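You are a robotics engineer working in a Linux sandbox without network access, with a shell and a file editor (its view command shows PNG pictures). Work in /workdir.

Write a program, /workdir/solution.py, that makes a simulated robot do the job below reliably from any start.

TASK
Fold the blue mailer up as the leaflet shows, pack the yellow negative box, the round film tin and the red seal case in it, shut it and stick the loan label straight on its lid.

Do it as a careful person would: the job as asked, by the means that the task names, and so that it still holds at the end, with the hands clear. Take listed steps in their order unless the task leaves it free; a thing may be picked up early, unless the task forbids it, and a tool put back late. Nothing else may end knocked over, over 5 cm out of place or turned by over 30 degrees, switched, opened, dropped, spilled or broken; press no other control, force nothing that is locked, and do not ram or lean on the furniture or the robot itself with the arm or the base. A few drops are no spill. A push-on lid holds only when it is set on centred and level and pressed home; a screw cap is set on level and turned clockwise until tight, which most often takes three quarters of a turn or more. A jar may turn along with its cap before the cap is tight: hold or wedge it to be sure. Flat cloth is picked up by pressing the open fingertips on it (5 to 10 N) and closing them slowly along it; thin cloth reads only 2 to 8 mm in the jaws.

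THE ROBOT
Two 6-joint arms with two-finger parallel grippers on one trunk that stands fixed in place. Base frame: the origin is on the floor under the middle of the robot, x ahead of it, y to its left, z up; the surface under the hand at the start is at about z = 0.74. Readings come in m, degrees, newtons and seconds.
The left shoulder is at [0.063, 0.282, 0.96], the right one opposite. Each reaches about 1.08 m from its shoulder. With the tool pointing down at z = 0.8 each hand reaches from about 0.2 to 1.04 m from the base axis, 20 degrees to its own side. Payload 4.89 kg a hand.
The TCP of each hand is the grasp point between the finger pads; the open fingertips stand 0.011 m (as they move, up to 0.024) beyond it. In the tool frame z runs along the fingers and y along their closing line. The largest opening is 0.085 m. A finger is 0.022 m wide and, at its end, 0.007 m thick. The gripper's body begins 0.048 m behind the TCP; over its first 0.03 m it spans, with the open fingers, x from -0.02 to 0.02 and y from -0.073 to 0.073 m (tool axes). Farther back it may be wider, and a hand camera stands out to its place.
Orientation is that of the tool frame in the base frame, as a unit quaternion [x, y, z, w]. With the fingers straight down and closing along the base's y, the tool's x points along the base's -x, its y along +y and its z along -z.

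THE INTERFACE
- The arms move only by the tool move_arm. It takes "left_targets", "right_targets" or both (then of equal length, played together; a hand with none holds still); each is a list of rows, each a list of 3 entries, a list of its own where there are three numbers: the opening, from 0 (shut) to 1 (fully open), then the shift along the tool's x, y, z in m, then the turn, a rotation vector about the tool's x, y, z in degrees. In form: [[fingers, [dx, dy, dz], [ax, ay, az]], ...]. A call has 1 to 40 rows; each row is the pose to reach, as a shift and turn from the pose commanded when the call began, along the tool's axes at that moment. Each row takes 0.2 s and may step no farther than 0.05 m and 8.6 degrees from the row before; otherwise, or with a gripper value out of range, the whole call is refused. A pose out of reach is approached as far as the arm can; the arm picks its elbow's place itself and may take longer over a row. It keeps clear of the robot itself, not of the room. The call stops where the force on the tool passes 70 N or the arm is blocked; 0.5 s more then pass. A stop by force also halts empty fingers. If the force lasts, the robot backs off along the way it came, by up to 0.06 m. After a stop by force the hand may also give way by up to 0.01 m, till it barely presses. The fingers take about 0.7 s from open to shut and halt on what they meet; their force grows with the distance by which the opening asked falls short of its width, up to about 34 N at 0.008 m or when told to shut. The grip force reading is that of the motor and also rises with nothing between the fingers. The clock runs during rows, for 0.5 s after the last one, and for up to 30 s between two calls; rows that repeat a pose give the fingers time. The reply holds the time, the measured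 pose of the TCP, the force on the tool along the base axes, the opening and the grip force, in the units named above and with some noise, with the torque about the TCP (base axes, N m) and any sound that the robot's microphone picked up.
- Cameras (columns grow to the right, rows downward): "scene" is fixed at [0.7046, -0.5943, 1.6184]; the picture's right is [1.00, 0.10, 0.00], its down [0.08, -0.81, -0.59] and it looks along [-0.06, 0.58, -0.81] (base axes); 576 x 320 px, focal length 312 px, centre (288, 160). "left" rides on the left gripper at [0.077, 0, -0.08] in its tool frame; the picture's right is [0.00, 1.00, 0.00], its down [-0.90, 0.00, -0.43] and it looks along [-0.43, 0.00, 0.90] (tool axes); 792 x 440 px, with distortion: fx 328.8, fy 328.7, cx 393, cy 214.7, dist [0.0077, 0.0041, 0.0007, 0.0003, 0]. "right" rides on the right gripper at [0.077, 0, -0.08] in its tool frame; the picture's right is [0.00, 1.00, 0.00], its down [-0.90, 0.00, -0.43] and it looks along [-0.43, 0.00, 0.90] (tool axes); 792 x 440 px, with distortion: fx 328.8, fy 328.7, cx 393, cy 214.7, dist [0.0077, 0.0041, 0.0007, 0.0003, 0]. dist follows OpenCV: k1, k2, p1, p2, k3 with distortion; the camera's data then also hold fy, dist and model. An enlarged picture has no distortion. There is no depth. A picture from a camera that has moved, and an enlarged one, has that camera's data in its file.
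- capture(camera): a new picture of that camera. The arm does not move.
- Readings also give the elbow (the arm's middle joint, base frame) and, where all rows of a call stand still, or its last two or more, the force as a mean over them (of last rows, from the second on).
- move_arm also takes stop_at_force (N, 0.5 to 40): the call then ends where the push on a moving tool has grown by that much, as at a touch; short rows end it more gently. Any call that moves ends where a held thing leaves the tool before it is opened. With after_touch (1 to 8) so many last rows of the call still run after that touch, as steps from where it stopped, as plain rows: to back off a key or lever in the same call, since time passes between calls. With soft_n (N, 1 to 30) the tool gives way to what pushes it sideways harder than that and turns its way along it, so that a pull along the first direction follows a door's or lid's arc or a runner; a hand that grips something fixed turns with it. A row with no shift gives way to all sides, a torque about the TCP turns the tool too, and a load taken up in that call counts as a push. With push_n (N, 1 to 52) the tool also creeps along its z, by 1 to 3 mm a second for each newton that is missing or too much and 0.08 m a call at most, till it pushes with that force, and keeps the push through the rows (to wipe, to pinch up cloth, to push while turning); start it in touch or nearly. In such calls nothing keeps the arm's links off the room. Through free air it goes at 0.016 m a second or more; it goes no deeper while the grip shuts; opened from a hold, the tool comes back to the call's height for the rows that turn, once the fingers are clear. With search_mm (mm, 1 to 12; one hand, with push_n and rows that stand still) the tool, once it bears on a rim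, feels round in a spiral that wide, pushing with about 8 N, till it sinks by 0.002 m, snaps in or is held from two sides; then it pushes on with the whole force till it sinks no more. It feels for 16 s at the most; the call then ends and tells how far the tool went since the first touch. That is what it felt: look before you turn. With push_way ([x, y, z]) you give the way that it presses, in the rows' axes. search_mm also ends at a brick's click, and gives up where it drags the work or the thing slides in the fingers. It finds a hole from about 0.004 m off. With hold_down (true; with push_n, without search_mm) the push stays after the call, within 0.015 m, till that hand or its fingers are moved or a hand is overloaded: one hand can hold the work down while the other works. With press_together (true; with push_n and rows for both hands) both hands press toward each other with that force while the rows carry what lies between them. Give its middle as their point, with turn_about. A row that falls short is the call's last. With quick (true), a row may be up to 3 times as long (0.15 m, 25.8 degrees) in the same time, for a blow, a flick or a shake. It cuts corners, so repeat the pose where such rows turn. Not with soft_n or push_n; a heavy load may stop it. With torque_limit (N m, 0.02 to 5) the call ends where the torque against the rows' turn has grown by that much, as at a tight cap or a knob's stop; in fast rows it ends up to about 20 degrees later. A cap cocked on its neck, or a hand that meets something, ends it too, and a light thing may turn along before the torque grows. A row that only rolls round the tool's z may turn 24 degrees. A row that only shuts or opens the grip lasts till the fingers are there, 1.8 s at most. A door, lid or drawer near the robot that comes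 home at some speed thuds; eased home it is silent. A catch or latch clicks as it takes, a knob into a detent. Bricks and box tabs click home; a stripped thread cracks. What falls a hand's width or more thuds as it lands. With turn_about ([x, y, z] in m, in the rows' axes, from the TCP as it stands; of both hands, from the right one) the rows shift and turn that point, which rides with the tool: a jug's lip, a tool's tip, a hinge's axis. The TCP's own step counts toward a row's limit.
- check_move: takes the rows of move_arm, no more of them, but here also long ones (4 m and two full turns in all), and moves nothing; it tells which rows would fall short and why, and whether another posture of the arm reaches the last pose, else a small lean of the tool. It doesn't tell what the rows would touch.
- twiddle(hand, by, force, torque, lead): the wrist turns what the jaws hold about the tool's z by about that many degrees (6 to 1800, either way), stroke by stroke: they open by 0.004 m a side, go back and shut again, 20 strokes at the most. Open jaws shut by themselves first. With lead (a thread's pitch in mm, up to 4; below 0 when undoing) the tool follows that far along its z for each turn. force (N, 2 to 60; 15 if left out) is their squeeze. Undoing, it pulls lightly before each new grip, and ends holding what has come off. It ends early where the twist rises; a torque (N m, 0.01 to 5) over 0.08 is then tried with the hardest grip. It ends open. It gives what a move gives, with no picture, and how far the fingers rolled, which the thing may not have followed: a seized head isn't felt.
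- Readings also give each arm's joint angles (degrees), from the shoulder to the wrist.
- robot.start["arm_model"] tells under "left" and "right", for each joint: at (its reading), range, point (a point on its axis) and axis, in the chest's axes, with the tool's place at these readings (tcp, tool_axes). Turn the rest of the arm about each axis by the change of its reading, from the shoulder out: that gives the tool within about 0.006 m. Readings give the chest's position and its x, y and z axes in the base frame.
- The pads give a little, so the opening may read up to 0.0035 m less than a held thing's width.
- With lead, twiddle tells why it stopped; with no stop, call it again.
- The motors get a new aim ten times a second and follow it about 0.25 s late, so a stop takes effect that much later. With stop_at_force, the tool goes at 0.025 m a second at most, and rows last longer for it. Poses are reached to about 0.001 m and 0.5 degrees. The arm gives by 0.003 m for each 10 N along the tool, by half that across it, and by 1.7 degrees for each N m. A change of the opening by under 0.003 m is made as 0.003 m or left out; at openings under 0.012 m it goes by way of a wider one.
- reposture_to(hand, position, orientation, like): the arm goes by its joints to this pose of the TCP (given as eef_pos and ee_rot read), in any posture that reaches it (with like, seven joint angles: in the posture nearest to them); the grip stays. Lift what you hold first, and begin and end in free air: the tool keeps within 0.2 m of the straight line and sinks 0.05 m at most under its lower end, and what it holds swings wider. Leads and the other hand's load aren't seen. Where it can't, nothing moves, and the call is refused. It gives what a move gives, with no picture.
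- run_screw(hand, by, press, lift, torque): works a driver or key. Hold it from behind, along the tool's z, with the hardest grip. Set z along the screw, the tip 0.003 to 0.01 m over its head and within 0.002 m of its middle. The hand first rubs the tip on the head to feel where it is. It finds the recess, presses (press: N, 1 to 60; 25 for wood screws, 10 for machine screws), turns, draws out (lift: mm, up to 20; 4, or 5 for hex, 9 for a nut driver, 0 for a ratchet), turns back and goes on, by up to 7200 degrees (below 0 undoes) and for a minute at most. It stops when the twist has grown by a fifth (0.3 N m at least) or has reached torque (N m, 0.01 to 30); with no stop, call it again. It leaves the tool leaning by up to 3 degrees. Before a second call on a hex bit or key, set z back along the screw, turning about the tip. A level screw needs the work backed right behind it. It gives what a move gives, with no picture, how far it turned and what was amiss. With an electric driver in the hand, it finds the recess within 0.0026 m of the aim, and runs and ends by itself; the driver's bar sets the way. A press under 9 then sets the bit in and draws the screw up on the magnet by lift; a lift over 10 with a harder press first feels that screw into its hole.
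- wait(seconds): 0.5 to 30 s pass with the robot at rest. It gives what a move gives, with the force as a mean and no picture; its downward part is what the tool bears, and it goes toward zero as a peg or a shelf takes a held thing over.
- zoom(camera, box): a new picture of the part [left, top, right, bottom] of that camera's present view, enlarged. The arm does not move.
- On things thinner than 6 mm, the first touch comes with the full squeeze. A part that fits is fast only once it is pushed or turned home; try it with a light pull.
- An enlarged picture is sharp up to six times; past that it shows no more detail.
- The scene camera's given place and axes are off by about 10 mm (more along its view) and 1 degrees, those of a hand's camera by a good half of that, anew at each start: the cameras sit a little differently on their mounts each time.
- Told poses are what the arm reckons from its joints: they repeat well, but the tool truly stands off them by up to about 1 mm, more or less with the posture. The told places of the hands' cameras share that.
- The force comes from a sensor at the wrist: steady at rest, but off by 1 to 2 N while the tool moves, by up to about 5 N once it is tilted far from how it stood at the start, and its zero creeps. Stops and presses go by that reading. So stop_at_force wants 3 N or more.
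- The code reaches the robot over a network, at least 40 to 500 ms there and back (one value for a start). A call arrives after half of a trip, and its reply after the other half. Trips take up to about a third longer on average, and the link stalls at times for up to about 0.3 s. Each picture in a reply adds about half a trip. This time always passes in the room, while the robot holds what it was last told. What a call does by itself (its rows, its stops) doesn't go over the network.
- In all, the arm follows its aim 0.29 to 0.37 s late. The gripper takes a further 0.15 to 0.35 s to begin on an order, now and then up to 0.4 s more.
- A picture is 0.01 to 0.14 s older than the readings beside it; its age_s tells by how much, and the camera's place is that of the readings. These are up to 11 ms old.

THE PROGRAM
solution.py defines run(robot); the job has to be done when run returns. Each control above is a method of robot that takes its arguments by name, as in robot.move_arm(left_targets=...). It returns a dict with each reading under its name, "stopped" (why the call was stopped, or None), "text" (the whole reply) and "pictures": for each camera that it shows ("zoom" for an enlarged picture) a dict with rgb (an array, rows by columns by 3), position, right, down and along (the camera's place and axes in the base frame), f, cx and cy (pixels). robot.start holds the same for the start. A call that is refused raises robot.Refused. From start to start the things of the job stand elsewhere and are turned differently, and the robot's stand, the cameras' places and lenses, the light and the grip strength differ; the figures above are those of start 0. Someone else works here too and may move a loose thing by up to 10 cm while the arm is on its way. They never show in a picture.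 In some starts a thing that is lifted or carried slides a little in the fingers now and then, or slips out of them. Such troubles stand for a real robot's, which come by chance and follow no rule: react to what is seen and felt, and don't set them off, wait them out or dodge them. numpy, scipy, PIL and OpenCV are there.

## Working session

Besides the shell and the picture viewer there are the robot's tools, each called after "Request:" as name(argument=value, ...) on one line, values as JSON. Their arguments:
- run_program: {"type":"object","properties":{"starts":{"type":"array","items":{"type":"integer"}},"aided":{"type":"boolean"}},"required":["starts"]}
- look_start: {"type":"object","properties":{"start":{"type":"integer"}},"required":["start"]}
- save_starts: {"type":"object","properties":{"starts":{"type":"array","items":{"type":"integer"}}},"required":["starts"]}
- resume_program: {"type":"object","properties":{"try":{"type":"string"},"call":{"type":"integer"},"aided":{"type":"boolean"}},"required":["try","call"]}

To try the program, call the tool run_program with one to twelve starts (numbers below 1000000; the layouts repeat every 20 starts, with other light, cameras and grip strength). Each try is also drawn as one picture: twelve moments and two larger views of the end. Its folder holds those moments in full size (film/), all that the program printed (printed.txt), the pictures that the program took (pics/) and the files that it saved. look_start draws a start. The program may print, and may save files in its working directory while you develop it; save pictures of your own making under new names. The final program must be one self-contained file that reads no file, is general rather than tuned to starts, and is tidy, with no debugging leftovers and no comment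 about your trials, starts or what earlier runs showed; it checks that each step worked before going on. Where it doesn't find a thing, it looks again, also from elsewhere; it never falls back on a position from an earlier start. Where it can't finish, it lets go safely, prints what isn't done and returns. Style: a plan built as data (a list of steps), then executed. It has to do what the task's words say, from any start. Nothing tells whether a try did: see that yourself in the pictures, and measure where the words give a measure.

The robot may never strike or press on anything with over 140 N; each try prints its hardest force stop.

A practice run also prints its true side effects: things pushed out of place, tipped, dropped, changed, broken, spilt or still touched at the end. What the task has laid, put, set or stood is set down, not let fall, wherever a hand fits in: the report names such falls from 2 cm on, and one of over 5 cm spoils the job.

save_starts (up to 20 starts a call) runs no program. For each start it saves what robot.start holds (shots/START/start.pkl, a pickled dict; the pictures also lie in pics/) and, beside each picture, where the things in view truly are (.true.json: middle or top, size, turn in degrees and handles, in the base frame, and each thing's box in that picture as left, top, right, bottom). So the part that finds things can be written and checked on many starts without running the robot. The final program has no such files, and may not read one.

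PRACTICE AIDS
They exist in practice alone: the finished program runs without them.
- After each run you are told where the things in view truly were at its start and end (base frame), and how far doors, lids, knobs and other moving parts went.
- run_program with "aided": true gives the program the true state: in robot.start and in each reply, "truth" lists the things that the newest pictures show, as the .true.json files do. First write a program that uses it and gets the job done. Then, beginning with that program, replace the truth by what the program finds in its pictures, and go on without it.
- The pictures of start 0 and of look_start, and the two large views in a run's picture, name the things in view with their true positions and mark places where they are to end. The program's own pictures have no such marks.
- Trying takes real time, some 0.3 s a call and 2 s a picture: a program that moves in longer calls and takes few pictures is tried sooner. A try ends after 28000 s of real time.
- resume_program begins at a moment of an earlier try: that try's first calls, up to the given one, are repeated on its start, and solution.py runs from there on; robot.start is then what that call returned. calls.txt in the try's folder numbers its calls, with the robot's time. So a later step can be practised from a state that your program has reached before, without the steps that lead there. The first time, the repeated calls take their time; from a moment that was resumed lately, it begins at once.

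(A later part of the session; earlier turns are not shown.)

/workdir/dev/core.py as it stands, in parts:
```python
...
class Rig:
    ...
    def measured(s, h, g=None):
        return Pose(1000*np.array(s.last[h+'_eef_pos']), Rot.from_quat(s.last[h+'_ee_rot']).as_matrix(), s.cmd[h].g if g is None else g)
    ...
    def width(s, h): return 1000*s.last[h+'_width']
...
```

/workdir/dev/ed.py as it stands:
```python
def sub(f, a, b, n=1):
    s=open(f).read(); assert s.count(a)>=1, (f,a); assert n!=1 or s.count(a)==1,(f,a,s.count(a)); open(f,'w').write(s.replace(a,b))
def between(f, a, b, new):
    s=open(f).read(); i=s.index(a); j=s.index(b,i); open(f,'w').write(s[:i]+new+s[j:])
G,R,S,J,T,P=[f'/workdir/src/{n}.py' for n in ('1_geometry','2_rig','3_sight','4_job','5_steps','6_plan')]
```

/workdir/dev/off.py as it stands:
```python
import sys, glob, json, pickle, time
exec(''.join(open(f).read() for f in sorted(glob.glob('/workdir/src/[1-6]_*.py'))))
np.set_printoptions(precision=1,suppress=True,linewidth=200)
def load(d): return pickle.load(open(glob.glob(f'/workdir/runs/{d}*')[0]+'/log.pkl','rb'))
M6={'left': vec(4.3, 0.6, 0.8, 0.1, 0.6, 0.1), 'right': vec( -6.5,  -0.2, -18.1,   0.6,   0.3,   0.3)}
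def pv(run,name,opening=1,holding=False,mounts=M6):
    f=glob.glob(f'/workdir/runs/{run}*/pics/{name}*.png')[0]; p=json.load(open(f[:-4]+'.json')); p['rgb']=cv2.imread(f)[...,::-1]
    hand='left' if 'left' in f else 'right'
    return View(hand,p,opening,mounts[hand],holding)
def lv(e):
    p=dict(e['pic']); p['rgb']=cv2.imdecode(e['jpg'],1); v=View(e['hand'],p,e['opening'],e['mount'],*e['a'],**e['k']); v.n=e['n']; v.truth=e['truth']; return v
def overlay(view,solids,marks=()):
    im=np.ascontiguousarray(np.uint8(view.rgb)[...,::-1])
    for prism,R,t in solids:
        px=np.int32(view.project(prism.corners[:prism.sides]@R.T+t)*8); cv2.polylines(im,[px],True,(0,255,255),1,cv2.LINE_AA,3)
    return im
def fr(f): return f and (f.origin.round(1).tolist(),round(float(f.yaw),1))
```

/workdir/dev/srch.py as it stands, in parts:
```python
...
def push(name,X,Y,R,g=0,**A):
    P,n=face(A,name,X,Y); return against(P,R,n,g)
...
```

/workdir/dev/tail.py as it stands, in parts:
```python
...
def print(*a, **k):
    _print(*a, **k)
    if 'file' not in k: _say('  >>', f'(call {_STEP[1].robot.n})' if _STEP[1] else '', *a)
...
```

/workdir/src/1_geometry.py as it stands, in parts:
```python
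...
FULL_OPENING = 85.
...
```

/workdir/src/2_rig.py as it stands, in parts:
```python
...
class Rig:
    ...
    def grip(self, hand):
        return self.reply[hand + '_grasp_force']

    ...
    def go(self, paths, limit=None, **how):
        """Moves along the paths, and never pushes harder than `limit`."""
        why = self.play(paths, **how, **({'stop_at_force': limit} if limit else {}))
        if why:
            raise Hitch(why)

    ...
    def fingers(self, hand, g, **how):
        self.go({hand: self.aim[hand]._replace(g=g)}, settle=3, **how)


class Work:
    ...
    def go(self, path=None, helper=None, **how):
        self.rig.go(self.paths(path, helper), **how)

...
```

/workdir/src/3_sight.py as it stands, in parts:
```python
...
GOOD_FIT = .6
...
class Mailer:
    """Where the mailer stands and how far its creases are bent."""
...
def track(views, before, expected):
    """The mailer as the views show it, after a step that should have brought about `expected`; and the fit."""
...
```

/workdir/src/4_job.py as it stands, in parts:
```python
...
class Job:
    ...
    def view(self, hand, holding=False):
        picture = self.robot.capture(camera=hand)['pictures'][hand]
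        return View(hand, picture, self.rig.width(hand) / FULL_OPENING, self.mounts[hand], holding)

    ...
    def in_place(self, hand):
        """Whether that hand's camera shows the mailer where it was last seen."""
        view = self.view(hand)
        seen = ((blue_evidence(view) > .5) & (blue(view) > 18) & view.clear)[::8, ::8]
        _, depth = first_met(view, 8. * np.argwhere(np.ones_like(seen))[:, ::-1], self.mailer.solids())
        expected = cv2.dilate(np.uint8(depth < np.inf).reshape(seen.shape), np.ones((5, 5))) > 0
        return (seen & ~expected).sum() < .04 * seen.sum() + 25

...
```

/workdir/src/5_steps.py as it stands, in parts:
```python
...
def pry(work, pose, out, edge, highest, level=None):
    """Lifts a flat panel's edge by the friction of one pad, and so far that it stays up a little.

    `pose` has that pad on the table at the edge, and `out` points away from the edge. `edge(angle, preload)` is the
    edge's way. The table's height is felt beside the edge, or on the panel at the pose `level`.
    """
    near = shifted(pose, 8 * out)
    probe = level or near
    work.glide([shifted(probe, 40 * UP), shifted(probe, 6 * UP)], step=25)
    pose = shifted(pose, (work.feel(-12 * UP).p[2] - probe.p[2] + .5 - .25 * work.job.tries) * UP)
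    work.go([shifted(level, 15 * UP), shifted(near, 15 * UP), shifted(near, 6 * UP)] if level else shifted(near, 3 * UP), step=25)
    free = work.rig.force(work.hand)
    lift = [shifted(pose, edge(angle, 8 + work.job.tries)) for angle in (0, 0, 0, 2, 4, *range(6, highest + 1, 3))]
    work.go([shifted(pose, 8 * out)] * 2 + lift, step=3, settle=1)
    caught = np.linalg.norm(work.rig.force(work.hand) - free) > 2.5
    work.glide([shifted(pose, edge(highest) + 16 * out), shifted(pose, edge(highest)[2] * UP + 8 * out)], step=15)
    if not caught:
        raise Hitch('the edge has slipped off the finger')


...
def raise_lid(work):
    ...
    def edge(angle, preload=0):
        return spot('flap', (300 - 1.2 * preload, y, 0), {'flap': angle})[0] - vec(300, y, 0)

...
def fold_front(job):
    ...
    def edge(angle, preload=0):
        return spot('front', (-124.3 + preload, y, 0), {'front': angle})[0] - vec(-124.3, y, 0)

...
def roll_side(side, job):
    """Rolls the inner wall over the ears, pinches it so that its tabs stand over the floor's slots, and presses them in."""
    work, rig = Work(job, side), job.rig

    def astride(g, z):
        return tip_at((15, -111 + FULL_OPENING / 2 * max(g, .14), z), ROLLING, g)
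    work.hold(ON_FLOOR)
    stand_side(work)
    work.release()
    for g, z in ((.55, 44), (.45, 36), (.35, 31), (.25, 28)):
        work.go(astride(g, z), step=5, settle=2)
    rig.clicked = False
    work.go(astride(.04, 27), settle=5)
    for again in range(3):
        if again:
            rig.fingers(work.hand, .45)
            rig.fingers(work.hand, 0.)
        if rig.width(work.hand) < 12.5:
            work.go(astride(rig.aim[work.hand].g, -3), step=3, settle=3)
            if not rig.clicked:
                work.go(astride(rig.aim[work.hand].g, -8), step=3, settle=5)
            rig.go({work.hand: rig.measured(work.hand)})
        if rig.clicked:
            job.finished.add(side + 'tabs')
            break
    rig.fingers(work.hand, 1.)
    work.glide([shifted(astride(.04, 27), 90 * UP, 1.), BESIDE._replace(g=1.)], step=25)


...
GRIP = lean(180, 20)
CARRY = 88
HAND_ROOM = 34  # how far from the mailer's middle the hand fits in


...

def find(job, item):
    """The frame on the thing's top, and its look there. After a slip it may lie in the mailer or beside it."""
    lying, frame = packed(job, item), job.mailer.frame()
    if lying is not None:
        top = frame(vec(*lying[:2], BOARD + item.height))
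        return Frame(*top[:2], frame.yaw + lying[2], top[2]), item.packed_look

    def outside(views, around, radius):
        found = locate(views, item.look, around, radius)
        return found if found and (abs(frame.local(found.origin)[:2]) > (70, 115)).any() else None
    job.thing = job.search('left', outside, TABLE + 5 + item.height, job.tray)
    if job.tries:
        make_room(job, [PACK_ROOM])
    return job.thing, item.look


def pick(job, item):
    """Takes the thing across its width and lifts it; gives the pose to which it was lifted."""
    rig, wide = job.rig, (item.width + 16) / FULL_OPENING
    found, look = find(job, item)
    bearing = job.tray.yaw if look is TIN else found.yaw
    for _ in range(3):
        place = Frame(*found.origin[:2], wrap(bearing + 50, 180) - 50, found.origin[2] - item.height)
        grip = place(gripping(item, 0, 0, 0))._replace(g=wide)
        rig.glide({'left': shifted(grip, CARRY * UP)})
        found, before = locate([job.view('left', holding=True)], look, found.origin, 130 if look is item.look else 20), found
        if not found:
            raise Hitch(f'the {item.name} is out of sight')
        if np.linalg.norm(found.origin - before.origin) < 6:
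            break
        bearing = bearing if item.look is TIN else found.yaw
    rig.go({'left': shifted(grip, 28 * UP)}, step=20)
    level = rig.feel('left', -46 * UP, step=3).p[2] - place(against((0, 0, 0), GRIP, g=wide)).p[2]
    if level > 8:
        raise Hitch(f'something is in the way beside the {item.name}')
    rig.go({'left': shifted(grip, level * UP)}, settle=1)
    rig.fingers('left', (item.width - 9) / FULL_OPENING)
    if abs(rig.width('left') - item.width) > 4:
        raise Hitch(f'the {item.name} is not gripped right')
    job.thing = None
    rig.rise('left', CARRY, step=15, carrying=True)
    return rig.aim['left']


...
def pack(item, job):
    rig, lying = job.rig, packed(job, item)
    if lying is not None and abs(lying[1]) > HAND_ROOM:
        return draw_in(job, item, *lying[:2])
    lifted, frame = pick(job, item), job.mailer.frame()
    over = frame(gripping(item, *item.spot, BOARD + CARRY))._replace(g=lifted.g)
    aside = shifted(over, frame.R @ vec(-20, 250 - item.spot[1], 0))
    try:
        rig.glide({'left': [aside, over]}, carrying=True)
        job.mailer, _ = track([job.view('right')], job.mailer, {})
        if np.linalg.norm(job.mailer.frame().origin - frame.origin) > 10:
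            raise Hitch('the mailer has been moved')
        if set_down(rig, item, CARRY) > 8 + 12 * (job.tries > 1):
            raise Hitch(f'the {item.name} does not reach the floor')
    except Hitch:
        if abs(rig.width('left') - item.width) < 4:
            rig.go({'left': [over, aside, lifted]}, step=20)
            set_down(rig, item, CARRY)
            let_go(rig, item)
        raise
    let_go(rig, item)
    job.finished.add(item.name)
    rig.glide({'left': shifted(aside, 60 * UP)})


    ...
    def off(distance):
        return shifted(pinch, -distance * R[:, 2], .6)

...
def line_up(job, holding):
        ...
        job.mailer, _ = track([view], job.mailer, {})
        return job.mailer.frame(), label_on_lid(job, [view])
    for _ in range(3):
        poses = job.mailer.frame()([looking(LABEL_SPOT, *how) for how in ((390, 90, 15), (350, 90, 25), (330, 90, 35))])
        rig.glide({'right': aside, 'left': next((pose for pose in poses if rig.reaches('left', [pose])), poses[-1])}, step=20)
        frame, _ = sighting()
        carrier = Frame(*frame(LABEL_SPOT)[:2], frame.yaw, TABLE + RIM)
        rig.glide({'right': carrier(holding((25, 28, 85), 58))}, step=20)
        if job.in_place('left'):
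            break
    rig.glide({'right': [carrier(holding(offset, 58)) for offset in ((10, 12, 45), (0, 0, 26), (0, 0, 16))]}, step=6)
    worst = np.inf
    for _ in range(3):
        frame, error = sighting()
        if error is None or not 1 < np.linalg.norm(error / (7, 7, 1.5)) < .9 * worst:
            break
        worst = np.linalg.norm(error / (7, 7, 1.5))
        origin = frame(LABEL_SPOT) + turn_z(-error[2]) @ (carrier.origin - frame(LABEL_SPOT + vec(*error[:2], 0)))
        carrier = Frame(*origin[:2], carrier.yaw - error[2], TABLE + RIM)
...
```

```bash
cd /workdir; for s in 331 334 338; do sed -n '/^\[16\]/,$p' runs/056_start$s/log.txt | cut -c1-110; done; sed -n '/^\[8\]/,/^\[12\]/p' runs/056_start338/log.txt | cut -c1-100; sed -n '/^\[10\]/,/^\[11\]/p' runs/056_start334/log.txt | cut -c1-100; sed -n 346,432p runs/056_start331/calls.txt | awk '{printf "%s; ", $0}' | cut -c1-2200
```

```text
[16] call 332 t=832 shut the lid
  track [345, 346] fit 0.99 2.5s x=556 y=65 yaw=-7 lid=96 flap=89 Rtop=90(86!)
[17] call 346 t=866 lay the label on the lid
  track [363, 364] fit 0.97 2.2s x=593 y=65 yaw=0 lid=106(91!) flap=84(89!) Rtop=90(86!)
  track [386] fit 1.00 0.7s x=593 y=65 yaw=0 lid=106(91!) flap=84(89!) Rtop=90(86!)
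  track [393] fit 0.99 0.5s x=593 y=66 yaw=0 lid=106(91!) flap=84(89!) Rtop=90(86!)
  track [400] fit 1.00 0.7s x=593 y=65 yaw=0 lid=106(91!) flap=84(89!) Rtop=90(86!)
  track [406] fit 0.93 0.4s x=593 y=65 yaw=0 lid=106(91!) flap=84(89!) Rtop=90(86!)
  track [429, 430] fit 0.99 1.1s x=592 y=65 yaw=0 lid=106(92!) Rtop=90(86!)
[18] call 430 t=972 press the label on
  track [446, 447] fit 0.99 0.9s x=593 y=65 yaw=0 lid=106(92!) Rtop=90(85!)
  >> (call 447) All done.
end call 447 t=1047 cpu=94
[16] call 346 t=974 shut the lid
  track [359, 360] fit 0.99 2.4s x=581 y=-77 yaw=1 lid=108 Ltop=90(79!) Linner=90(100!) Rtop=90(83!) Rinner=90
[17] call 360 t=1012 lay the label on the lid
  track [384] fit 0.99 0.5s x=581 y=-77 yaw=1 lid=108(91!) flap=64(89!) Ltop=90(79!) Linner=90(100!) Rtop=90(8
  track [391] fit 0.98 0.7s x=581 y=-78 yaw=1 lid=108(91!) flap=64(89!) Ltop=90(79!) Linner=90(100!) Rtop=90(8
  track [398] fit 0.98 0.5s x=581 y=-79 yaw=1 lid=108(91!) flap=64(89!) Ltop=90(79!) Linner=90(100!) Rtop=90(8
  track [404] fit 0.89 0.7s x=581 y=-79 yaw=1 lid=108(91!) flap=64(89!) Ltop=90(79!) Linner=90(100!) Rtop=90(8
  track [427, 428] fit 0.99 1.0s x=581 y=-77 yaw=1 lid=108(91!) flap=64(88!) Ltop=90(79!) Linner=90(100!) Rtop
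[18] call 428 t=1122 press the label on
  track [444, 445] fit 0.99 1.0s x=582 y=-77 yaw=1 lid=108(92!) flap=64(88!) Ltop=90(79!) Linner=90(100!) Rtop
  >> (call 445) All done.
end call 445 t=1201 cpu=95
[16] call 388 t=1086 shut the lid
  track [401, 402] fit 0.97 3.1s x=551 y=-17 yaw=-1 lid=92 flap=89 Ltop=90(82!) Linner=90(97!) Rtop=90(80!) Ri
[17] call 402 t=1124 lay the label on the lid
  track [419, 420] fit 0.91 1.4s x=593 y=5 yaw=-0 lid=95(91!) Ltop=90(82!) Linner=90(97!) Rtop=90(80!) Rinner=
  track [442] fit 0.98 0.7s x=593 y=5 yaw=0 lid=95(91!) Ltop=90(82!) Linner=90(97!) Rtop=90(80!) Rinner=90(100
  track [449] fit 0.98 0.7s x=593 y=5 yaw=-0 lid=95(91!) Ltop=90(82!) Linner=90(97!) Rtop=90(80!) Rinner=90(10
  track [456] fit 0.98 0.8s x=592 y=5 yaw=-0 lid=95(91!) Ltop=90(82!) Linner=90(97!) Rtop=90(80!) Rinner=90(10
  track [462] fit 0.95 0.8s x=592 y=6 yaw=0 lid=95(91!) Ltop=90(82!) Linner=90(97!) Rtop=90(80!) Rinner=90(100
  track [465] fit 0.94 0.5s x=593 y=6 yaw=-0 lid=95(91!) Ltop=90(82!) Linner=90(97!) Rtop=90(80!) Rinner=90(10
  track [488, 489] fit 0.96 1.1s x=593 y=5 yaw=-0 Ltop=90(82!) Linner=90(97!) Rtop=90(80!) Rinner=90(100!)
[18] call 489 t=1262 press the label on
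  track [505, 506] fit 0.96 1.0s x=594 y=5 yaw=-0 Ltop=90(82!) Linner=90(97!) Rtop=90(80!) Rinner=90(100!)
  >> (call 506) All done.
end call 506 t=1341 cpu=109
[8] call 213 t=643 pack the yellow negative box
    call 226  ['heard: thud'] {'left': [2, 1, 0]} [55.9]
  >> (call 226) Hitch in "pack the yellow negative box": TEST DROP at 58
  track [229, 230] fit 0.90 0.8s x=579 y=116 yaw=-0 Ltop=90(82!) Linner=90(97!) Rtop=90(80!) Rinner=
  track [242, 243] fit 0.95 1.0s x=581 y=115 yaw=1 Ltop=90(82!) Linner=90(97!) Rtop=90(80!) Rinner=9
  track [252] fit 0.84 0.6s x=581 y=116 yaw=1 Rtop=90(80!) Rinner=90(100!)
  track [259, 260] fit 0.97 1.1s x=582 y=115 yaw=1 Ltop=90(82!) Linner=90(97!) Rtop=90(80!) Rinner=9
[9] call 260 t=760 slide the yellow negative box to its end
  track [267, 268] fit 0.96 1.1s x=582 y=110 yaw=2 Ltop=90(82!) Rtop=90(80!) Rinner=90(100!)
[10] call 268 t=782 pack the round film tin
    call 281  ['heard: thud'] {'left': [1, 1, 0]} [62.8]
  >> (call 281) Hitch in "pack the round film tin": TEST DROP at 142
  track [284, 285] fit 0.96 1.0s x=582 y=110 yaw=2 Ltop=90(82!) Linner=90(97!) Rtop=90(80!) Rinner=9
  track [299, 300] fit 0.88 2.2s x=551 y=-17 yaw=-1 Ltop=90(82!) Rtop=90(80!) Rinner=90(100!)
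  track [309] fit 0.89 0.6s x=551 y=-17 yaw=-1 Ltop=90(82!) Linner=90(97!)
  track [316, 317] fit 0.96 1.2s x=551 y=-17 yaw=-1 Ltop=90(82!) Linner=90(97!) Rtop=90(80!) Rinner=
[11] call 317 t=890 slide the round film tin to its end
  track [324, 325] fit 0.93 0.9s x=551 y=-17 yaw=-1 Ltop=90(82!) Linner=90(97!) Rtop=90(80!) Rinner=
[12] call 325 t=911 pack the red seal case
[10] call 240 t=710 pack the round film tin
  >> (call 250) Hitch in "pack the round film tin": the round film tin is not gripped right
  track [253, 254] fit 0.93 0.9s x=580 y=-76 yaw=-0 Ltop=90(79!) Linner=90(100!) Rtop=90(83!) Rinner
  track [267] fit 0.86 0.7s x=580 y=-76 yaw=0 Ltop=90(79!) Linner=90(100!)
  track [274, 275] fit 0.92 1.1s x=580 y=-76 yaw=-0 Ltop=90(79!) Linner=90(100!) Rtop=90(83!) Rinner
[11] call 275 t=782 slide the round film tin to its end
346 866.4 s capture; 347 871.5 s move_arm; 348 871.5 s capture; 349 871.7 s capture; 350 873.7 s move_arm; 351 873.8 s capture; 352 875.4 s move_arm; 353 875.5 s capture; 354 877.2 s move_arm; 355 877.3 s capture; 356 878.4 s move_arm; 357 878.5 s capture; 358 881.1 s move_arm; 359 881.2 s capture; 360 883.3 s move_arm; 361 883.4 s capture; 362 885.4 s move_arm; 363 885.5 s capture; 364 885.6 s capture; 365 890.1 s move_arm; 366 890.2 s capture; 367 892.2 s move_arm; 368 892.3 s capture; 369 894.4 s move_arm; 370 894.5 s capture; 371 894.6 s capture; 372 894.9 s check_move; 373 897.6 s move_arm; 374 897.7 s capture; 375 901.7 s move_arm; 376 901.7 s capture; 377 903.7 s move_arm; 378 903.8 s capture; 379 907.6 s move_arm; 380 907.7 s capture; 381 910.7 s move_arm; 382 910.8 s capture; 383 910.9 s check_move; 384 913.6 s move_arm; 385 913.7 s capture; 386 913.8 s capture; 387 919.2 s move_arm; 388 919.3 s capture; 389 919.4 s capture; 390 919.7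 s check_move; 391 924.0 s move_arm; 392 924.1 s capture; 393 924.2 s capture; 394 929.3 s move_arm; 395 929.3 s capture; 396 929.5 s capture; 397 929.7 s check_move; 398 934.0 s move_arm; 399 934.1 s capture; 400 934.2 s capture; 401 939.7 s move_arm; 402 939.7 s capture; 403 939.9 s capture; 404 943.9 s move_arm; 405 944.0 s capture; 406 944.1 s capture; 407 946.2 s move_arm; 408 946.2 s capture; 409 950.3 s move_arm; 410 950.4 s capture; 411 952.8 s move_arm; 412 952.8 s capture; 413 954.4 s move_arm; 414 954.5 s capture; 415 956.2 s move_arm; 416 956.3 s capture; 417 958.5 s move_arm; 418 958.5 s capture; 419 960.9 s move_arm; 420 961.0 s capture; 421 962.5 s move_arm; 422 962.6 s capture; 423 965.6 s move_arm; 424 965.7 s capture; 425 968.0 s move_arm; 426 968.1 s capture; 427 970.1 s move_arm; 428 972.4 s move_arm; 429 972.5 s capture; 430 972.7 s capture; 431 978.8 s move_arm; 432 978.9 s capture; 
```

View /workdir/runs/056_start331/film.png

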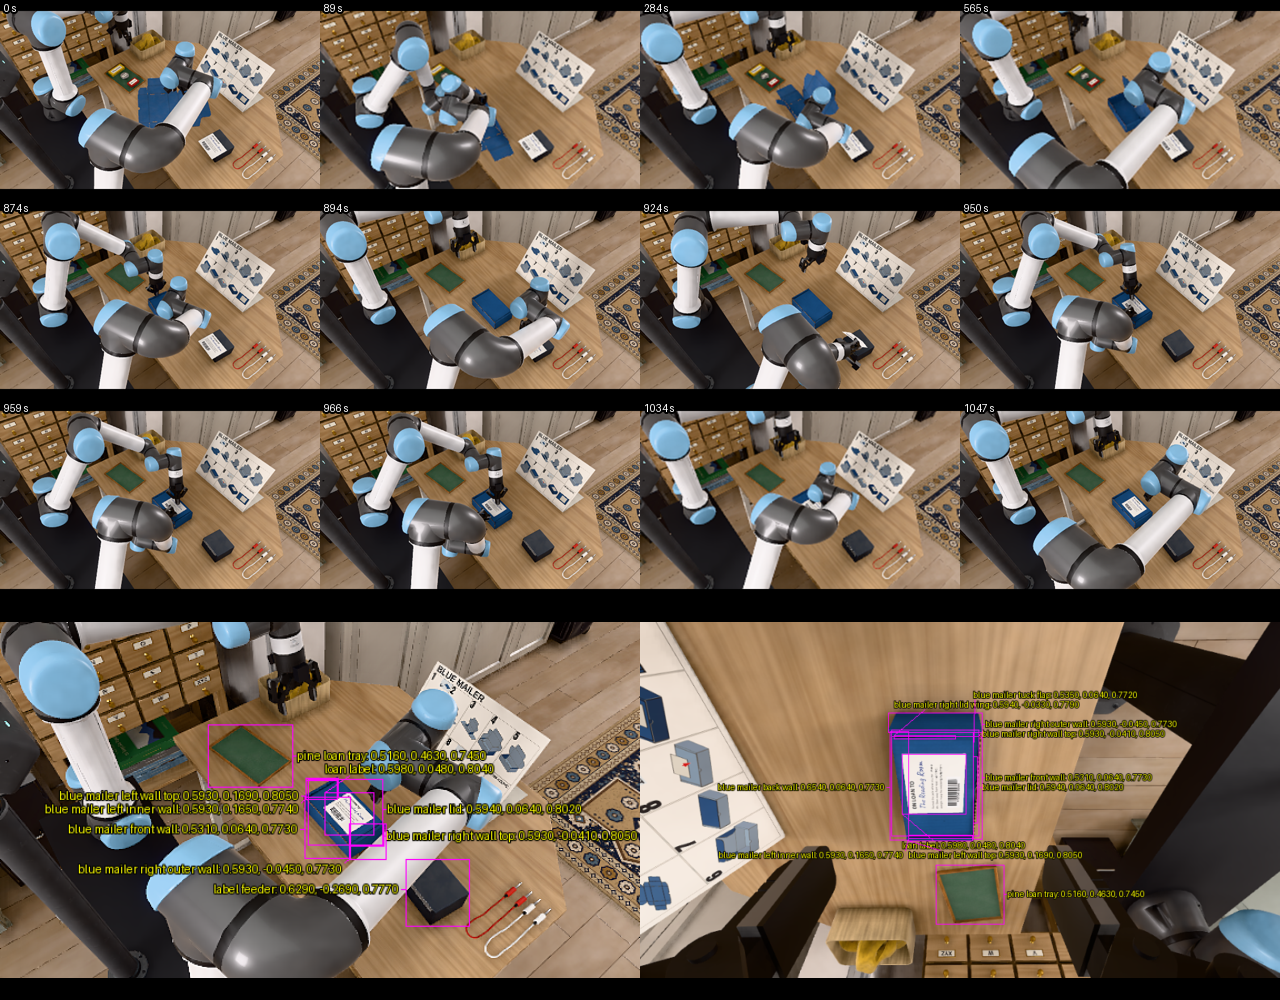

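```bash
cd /workdir; python3 - <<'EOF'
exec(open('/workdir/dev/ed.py').read())
# gentle grip
sub(T, '''    rig.fingers('left', (item.width - 9) / FULL_OPENING)
    if abs(rig.width('left') - item.width) > 4:
''', '''    rig.fingers('left', (item.width - SQUEEZE) / FULL_OPENING)
    if not holds(rig, item):
''')
sub(T, "        if abs(rig.width('left') - item.width) < 4:\n", "        if holds(rig, item):\n")
sub(T, "CARRY = 88\n", "CARRY = 88\nSQUEEZE = 3.6  # the fingers' full force would crush the carton\n")
sub(T, "def find(job, item):", '''def holds(rig, item):
    return -.62 * SQUEEZE < rig.width('left') - item.width < 4


def find(job, item):''')
# roll
between(T, "    for again in range(3):\n        if again:\n            rig.fingers(work.hand, .45)", "        if rig.clicked:\n", '''    width, firm = rig.width(work.hand), max(rig.grip(work.hand), 10)
    for again, squeeze in enumerate((20, 45, 13)):
        if again or firm > 24:
            rig.fingers(work.hand, .45)
            rig.fingers(work.hand, max(0., width - (width - 3.4) * squeeze / firm) / FULL_OPENING)
        if rig.width(work.hand) < 12.5:
            for depth, settle in ((-3, 3), (-8, 5), (-11, 5))[:2 + (again + job.tries > 0)]:
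                if not rig.clicked:
                    work.go(astride(rig.aim[work.hand].g, depth), step=3, settle=settle)
            rig.go({work.hand: rig.measured(work.hand)})
''')
sub(T, '''    """Rolls the inner wall over the ears, pinches it so that its tabs stand over the floor's slots, and presses them in."""''',
'''    """Rolls the inner wall over the ears, pinches it so that its tabs stand over the floor's slots, and presses them in.

    The pinch is kept light at first, since the fingers' friction takes up a part of the push.
    """''')
# hover check
sub(T, "        if job.in_place('left'):\n            break\n", "        mailer, fit = track([job.view('left')], job.mailer, {})\n        if fit > GOOD_FIT and np.linalg.norm(mailer.place - job.mailer.place) < 8:\n            break\n")
# pry
sub(T, "edge(angle, 8 + work.job.tries)", "edge(angle, 8 + .7 * work.job.tries)")
sub(T, "(300 - 1.2 * preload, y, 0)", "(300 - 1.33 * preload, y, 0)")
sub(T, "(-124.3 + preload, y, 0)", "(-124.3 + 1.2 * preload, y, 0)")
EOF
sed -n '/^def roll_side/,/^# ---/p' src/5_steps.py; cat src/*.py | awk 'length>130' | wc -l; cat src/*.py | awk 'length>120' | wc -l; grep -n "in_place" src/*.py
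cat > /tmp/v.py <<'EOF'
exec(open('/workdir/dev/off.py').read())
L=load('055_start332'); k=0
for e in L:
    if e['kind']=='step': k=e['k']
    if e['kind']=='view' and k==17 and e['hand']=='left':
        v=lv(e); m=Mailer(*e['state']['mailer']); t=time.process_time(); g,fit=track([v],m,{}); print(e['n'],g.place-m.place,fit,time.process_time()-t)
        if 379<e['n']<384:
            for d in ((60,0,0),(0,-80,10),(-50,50,0)):
                g,fit=track([v],Mailer(m.place+d,m.bends),{}); print('   ',d,g.place-m.place,fit)
            cv2.imwrite('/workdir/view/a.png',np.uint8(v.rgb)[...,::-1])
EOF
python3 /tmp/v.py
```

```text
def roll_side(side, job):
    """Rolls the inner wall over the ears, pinches it so that its tabs stand over the floor's slots, and presses them in.

    The pinch is kept light at first, since the fingers' friction takes up a part of the push.
    """
    work, rig = Work(job, side), job.rig

    def astride(g, z):
        return tip_at((15, -111 + FULL_OPENING / 2 * max(g, .14), z), ROLLING, g)
    work.hold(ON_FLOOR)
    stand_side(work)
    work.release()
    for g, z in ((.55, 44), (.45, 36), (.35, 31), (.25, 28)):
        work.go(astride(g, z), step=5, settle=2)
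    rig.clicked = False
    work.go(astride(.04, 27), settle=5)
    width, firm = rig.width(work.hand), max(rig.grip(work.hand), 10)
    for again, squeeze in enumerate((20, 45, 13)):
        if again or firm > 24:
            rig.fingers(work.hand, .45)
            rig.fingers(work.hand, max(0., width - (width - 3.4) * squeeze / firm) / FULL_OPENING)
        if rig.width(work.hand) < 12.5:
            for depth, settle in ((-3, 3), (-8, 5), (-11, 5))[:2 + (again + job.tries > 0)]:
                if not rig.clicked:
                    work.go(astride(rig.aim[work.hand].g, depth), step=3, settle=settle)
            rig.go({work.hand: rig.measured(work.hand)})
        if rig.clicked:
            job.finished.add(side + 'tabs')
            break
    rig.fingers(work.hand, 1.)
    work.glide([shifted(astride(.04, 27), 90 * UP, 1.), BESIDE._replace(g=1.)], step=25)


# ----------------------------------------------------------------------------------------------------------- packing
9
52
src/4_job.py:43:    def in_place(self, hand):
src/4_job.py:53:        self.doubted = not self.doubted and not self.in_place(hand)
375 [ 0.1 -0.4 -0.1] 0.9754098360655737 0.16222285699999994
378 [-0.4 -0.1  0. ] 0.8245614035087719 0.14501859799999994
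381 [-0.2 -0.1 -0. ] 0.9391304347826087 0.14764716100000008
    (60, 0, 0) [-0.2 -0.1 -0. ] 0.9391304347826087
    (0, -80, 10) [  1.4 -50.6  -0. ] 0.4148148148148148
    (-50, 50, 0) [-0.3 -0.2 -0. ] 0.9391304347826087
404 [ 0.1 -0.4 -0.1] 0.9927536231884058 0.151868565
```

```bash
cd /workdir && ls && wc -l src/* && cat dev/build.py && cat dev/dry.py
```

```text
dev
pics
runs
shots
solution.py
src
start0
view
  221 src/1_geometry.py
  150 src/2_rig.py
  374 src/3_sight.py
  219 src/4_job.py
  578 src/5_steps.py
  112 src/6_plan.py
 1654 total
"""build.py [final] | [stop=K] [resume=runs/NNN_startS:K]"""
import sys, glob, pickle, base64
args = dict(a.split('=') if '=' in a else (a, '') for a in sys.argv[1:])
src = ''.join(open(f).read() for f in sorted(glob.glob('/workdir/src/[1-6]_*.py')))
if 'final' not in args:
    res = None
    if 'resume' in args:
        d, k = args['resume'].split(':')
        d = glob.glob(f'/workdir/runs/{d}*')[0]
        res = [e for e in pickle.load(open(d+'/log.pkl', 'rb')) if e['kind'] == 'step' and e['k'] == int(k)][-1]
        print('resume', d.split('/')[-1], 'call', res['n'])
    src += '\nimport pickle as _pickle, base64 as _b64\n_RESUME = _pickle.loads(_b64.b64decode(%r))\n_STOP = %s\n' % (base64.b64encode(pickle.dumps(res)), args.get('stop'))
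    src += open('/workdir/dev/tail.py').read()
    if 'extra' in args:
        src += open(args['extra']).read()
open('/workdir/solution.py', 'w').write(src)
compile(src, 'solution.py', 'exec')
"""kinematic dry run of the whole plan on given layouts: reach, joint ranges, clearances"""
import sys, glob, json, pickle, time
sys.path.insert(0,'/workdir/dev')
import model as M
from scipy.spatial import cKDTree
exec(''.join(open(f).read() for f in sorted(glob.glob('/workdir/src/[1-6]_*.py'))))
np.set_printoptions(precision=0,suppress=True,linewidth=200)
def lay(k):
    T={}
    for f in glob.glob(f'/workdir/shots/{k}/pics/*.true.json'):
        for t in json.load(open(f))['things']: T[t['name']]=t
    return T
class Mock:
    class Refused(Exception): pass
    def __init__(s,k):
        s.start=pickle.load(open(f'/workdir/shots/{k}/start.pkl','rb')); s.r=dict(s.start); s.rows=[]; s.clock=0
        s.P={h:(1000*np.array(s.r[h+'_eef_pos']),Rotation.from_quat(s.r[h+'_ee_rot']).as_matrix(),1.) for h in HANDS}
    def move_arm(s,**k):
        T={h:k[h+'_targets'] for h in HANDS if h+'_targets' in k}; n={len(v) for v in T.values()}; assert len(n)==1 and 1<=max(n)<=40
        P0=dict(s.P); s.clock+=.7
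        for i in range(max(n)):
            d=0
            for h,v in T.items():
                g,dp,dr=v[i]; p,R,_=P0[h]; new=(p+R@dp*1000,R@Rotation.from_rotvec(dr,True).as_matrix(),g); assert 0<=g<=1,g
                d=max(d,np.linalg.norm(new[0]-s.P[h][0])); assert d<=50 and np.degrees(Rotation.from_matrix(s.P[h][1].T@new[1]).magnitude())<8.6
                s.P[h]=new
            s.clock+=max(.2,d/25*('stop_at_force' in k)); s.rows.append((STEP[0],dict(s.P),JOB[0].mailer,sys._getframe(1) and where()))
        for h in HANDS: s.r[h+'_eef_pos']=s.P[h][0]/1000; s.r[h+'_ee_rot']=Rotation.from_matrix(s.P[h][1]).as_quat(); s.r[h+'_width']=max(.003,s.P[h][2]*.085+.009*(.3<s.P[h][2]<.6))
        s.r.update(stopped=None,text='click'); return dict(s.r)
    def check_move(s,**k):
        h=next(iter(k)).split('_')[0]; p,R,_=s.P[h]
        return dict(text='fall short' if any(spare(h,(p+R@dp*1000,R@Rotation.from_rotvec(dr,True).as_matrix(),g))<11 for g,dp,dr in k[h+'_targets']) else 'ok')
    def wait(s,seconds): s.clock+=seconds; return dict(s.r)
def where():
    f=sys._getframe(2)
    while f and (f.f_code.co_name in ('move_arm','play','go','glide','feel','rise','fingers','bear','_feel','hold','release','<dictcomp>')): f=f.f_back
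    return f'{f.f_code.co_name}:{f.f_lineno}'
VERBOSE=1; PLACES=[]; STEP=[0]; JOB=[None]; W={}
def _feel(rig,hand,way,step=2,force=4,**how):
    rig.go({hand:shifted(rig.aim[hand],way*(1-6/np.linalg.norm(way)) if np.linalg.norm(way)>40 else way*.45)},step=step,limit=4); return rig.aim[hand]
Rig.feel=_feel; Rig.force=lambda rig,h: vec(rig.aim[h].p[2],0,0)
def _look(job,expected): job.park(); job.mailer=job.mailer.changed(expected); job.robot.clock+=2
Job.look=_look; Job.view=lambda *a,**k: None; Job.in_place=lambda *a: True
def track(v,b,e,*a,**k): return b,1.
def locate(views,look,around,radius,*a,**k):
    for it in ITEMS:
        if look is it.look and radius>40 : return Frame(*W[it.name][:3],around[2])
    if look is FELT: return Frame(*W['tray'],around[2])
    return Frame(*around[:2],0,around[2])
def locate_label(views,around,radius): return Frame(*W['label'],around[2])
def find_blank(views): return Mailer(W['box'],{n:0. for n in PANELS if n!='floor'})
def calibrate(views,m): return m,{h:np.zeros(6) for h in HANDS},1.
def packed(job,item,*a): return W['in'].get(item.name)
def label_on_lid(job,views): return vec(0,0,0)
def setup(k):
    T=lay(k); c=lambda n:np.array(T[n]['centre'][:2])*1000
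    W['box']=(*c('blue mailer'),T['blue mailer']['yaw']+90); W['label']=(*c('loan label'),T['loan label']['yaw']+90); W['in']={}
    n=next(n for n in ('pine loan tray','round film tin') if n in T) if 'pine loan tray' in T or 'round film tin' in T else None
    if n: W['tray']=(*c(n),T[n]['yaw'])
    else:
        n=next(n for n in ('red seal case','yellow negative box') if n in T); y=T[n]['yaw']; W['tray']=(*(c(n)+(81 if n[0]=='r' else -81)*vec(cos(y+90),sin(y+90))),y)
    F=Frame(*W['tray'])
    for it,y in zip(ITEMS,(80,0,-81)): W[it.name]=(*F(vec(0,y,0))[:2],wrap(F.yaw,180))
def dry(k):
    setup(k); robot=Mock(k); job=JOB[0]=Job(robot); times=[]
    for i,step in enumerate(PLAN):
        STEP[0]=i; t=robot.clock
        if step.room: make_room(job,[step.room]+[o.room for o in PLAN[i+1:] if o.room][:3])
        if VERBOSE and step.room and (PLACES==[] or abs(PLACES[-1][1]-job.mailer.place).max()>0): PLACES.append((i,job.mailer.place,lacks(job,job.mailer.place[None],step.room)[:,0]))
        step.do(job); job.look(step.expected); times.append(round(robot.clock-t))
        for it in ITEMS:
            if step.name.startswith('pack the '+it.name): W['in'][it.name]=vec(*it.spot,0)
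    return robot,job,times
def spare(h,P):
    p,R,_=P; w=p-242*R[:,2]-vec(60,420 if h=='left' else -420,960); sg=-1 if h=='left' else 1
    r=math.sqrt(max(1,w[0]**2+w[1]**2-134**2)); a=math.atan2(w[1],w[0])-sg*math.atan2(134,r); u=vec(math.cos(a),math.sin(a),0); n=vec(-u[1],u[0],0)
    e=np.cross(R[:,2],n); e/=np.linalg.norm(e)
    return 827-np.linalg.norm(r*u+w[2]*UP-100*e)
RANGE=np.array([M.ARM['left']['range'][j] for j in M.J],float)
if __name__=='__main__':
  for k in map(int,sys.argv[1:]):
    robot,job,times=dry(k); print(k,'time',round(robot.clock),' '.join('%d:%s'%(i,p)+('!%d=%.0f'%(l.argmax(),l.max()) if l.max()>0 else '') for i,p,l in PLACES)); PLACES.clear()
    q={h:None for h in HANDS}; bad={}; last={}; C={}; L={}
    def note(key,val):
        bad[key]=min(bad.get(key,1e9),val)
    for step,P,m,w in robot.rows:
        for h in HANDS:
            if last.get(h) is P[h]: continue
            last[h]=P[h]; sp=spare(h,P[h])
            if sp<20: note((step,w,h[0],'spare'),sp)
            if sp<12: continue
            old=q[h]; q[h],e=M.ik(h,P[h][0]/1000,P[h][1],q[h])
            if e>1e-3: note((step,w,h[0],'reach'),-e*1000)
            if old is not None and abs(q[h]-old).max()>25: note((step,w,h[0],'jump'),-abs(q[h]-old).max())
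            rg=np.array([M.ARM[h]['range'][j] for j in M.J],float); mg=np.minimum(q[h]-rg[:,0],rg[:,1]-q[h])
            if mg.min()<5: note((step,w,h[0],'joint%d'%(mg.argmin()+1)),mg.min())
            pts,pad=M.hand(P[h]); lk=M.linkpts(h,q[h])*1000; C[h]=np.vstack([np.c_[pts[::4],0*pts[::4,0]],lk]); L[h]=lk
            if job.tray and step>0:
              for nm,(fr,mid,half,ht) in zip(('tray','feeder'),job.obstacles()):
                if (nm=='tray' and w.split(':')[0] in('pick','set_down','let_go')) or (nm=='feeder' and w.startswith('peel')): continue
                l=fr.local(C[h][:,:3]); d=np.c_[abs(l[:,:2]-mid)-half,C[h][:,2]-TABLE-ht]; d=np.linalg.norm(d.clip(0),axis=1)+d.max(1).clip(None,0)-C[h][:,3]
                if d.min()<6: note((step,w,h[0],nm),d.min())
            z=(np.r_[pts[~pad,2],lk[14:,2]-lk[14:,3]]).min()-TABLE
            if z<8: note((step,w,h[0],'table'),z)
        a,b=C['left'],C['right']; hb=b[:,3]==0
        gap=min((cKDTree(b[hb,:3]).query(a[:,:3])[0]-a[:,3]).min(),(np.linalg.norm(a[:,None,:3]-L['right'][None,:,:3],axis=-1)-a[:,None,3]-L['right'][None,:,3]).min())
        if gap<18: note((step,w,'','arms'),gap)
    print('   '+'; '.join('%d %s %s %s %.0f'%(*key,v) for key,v in bad.items()))
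```

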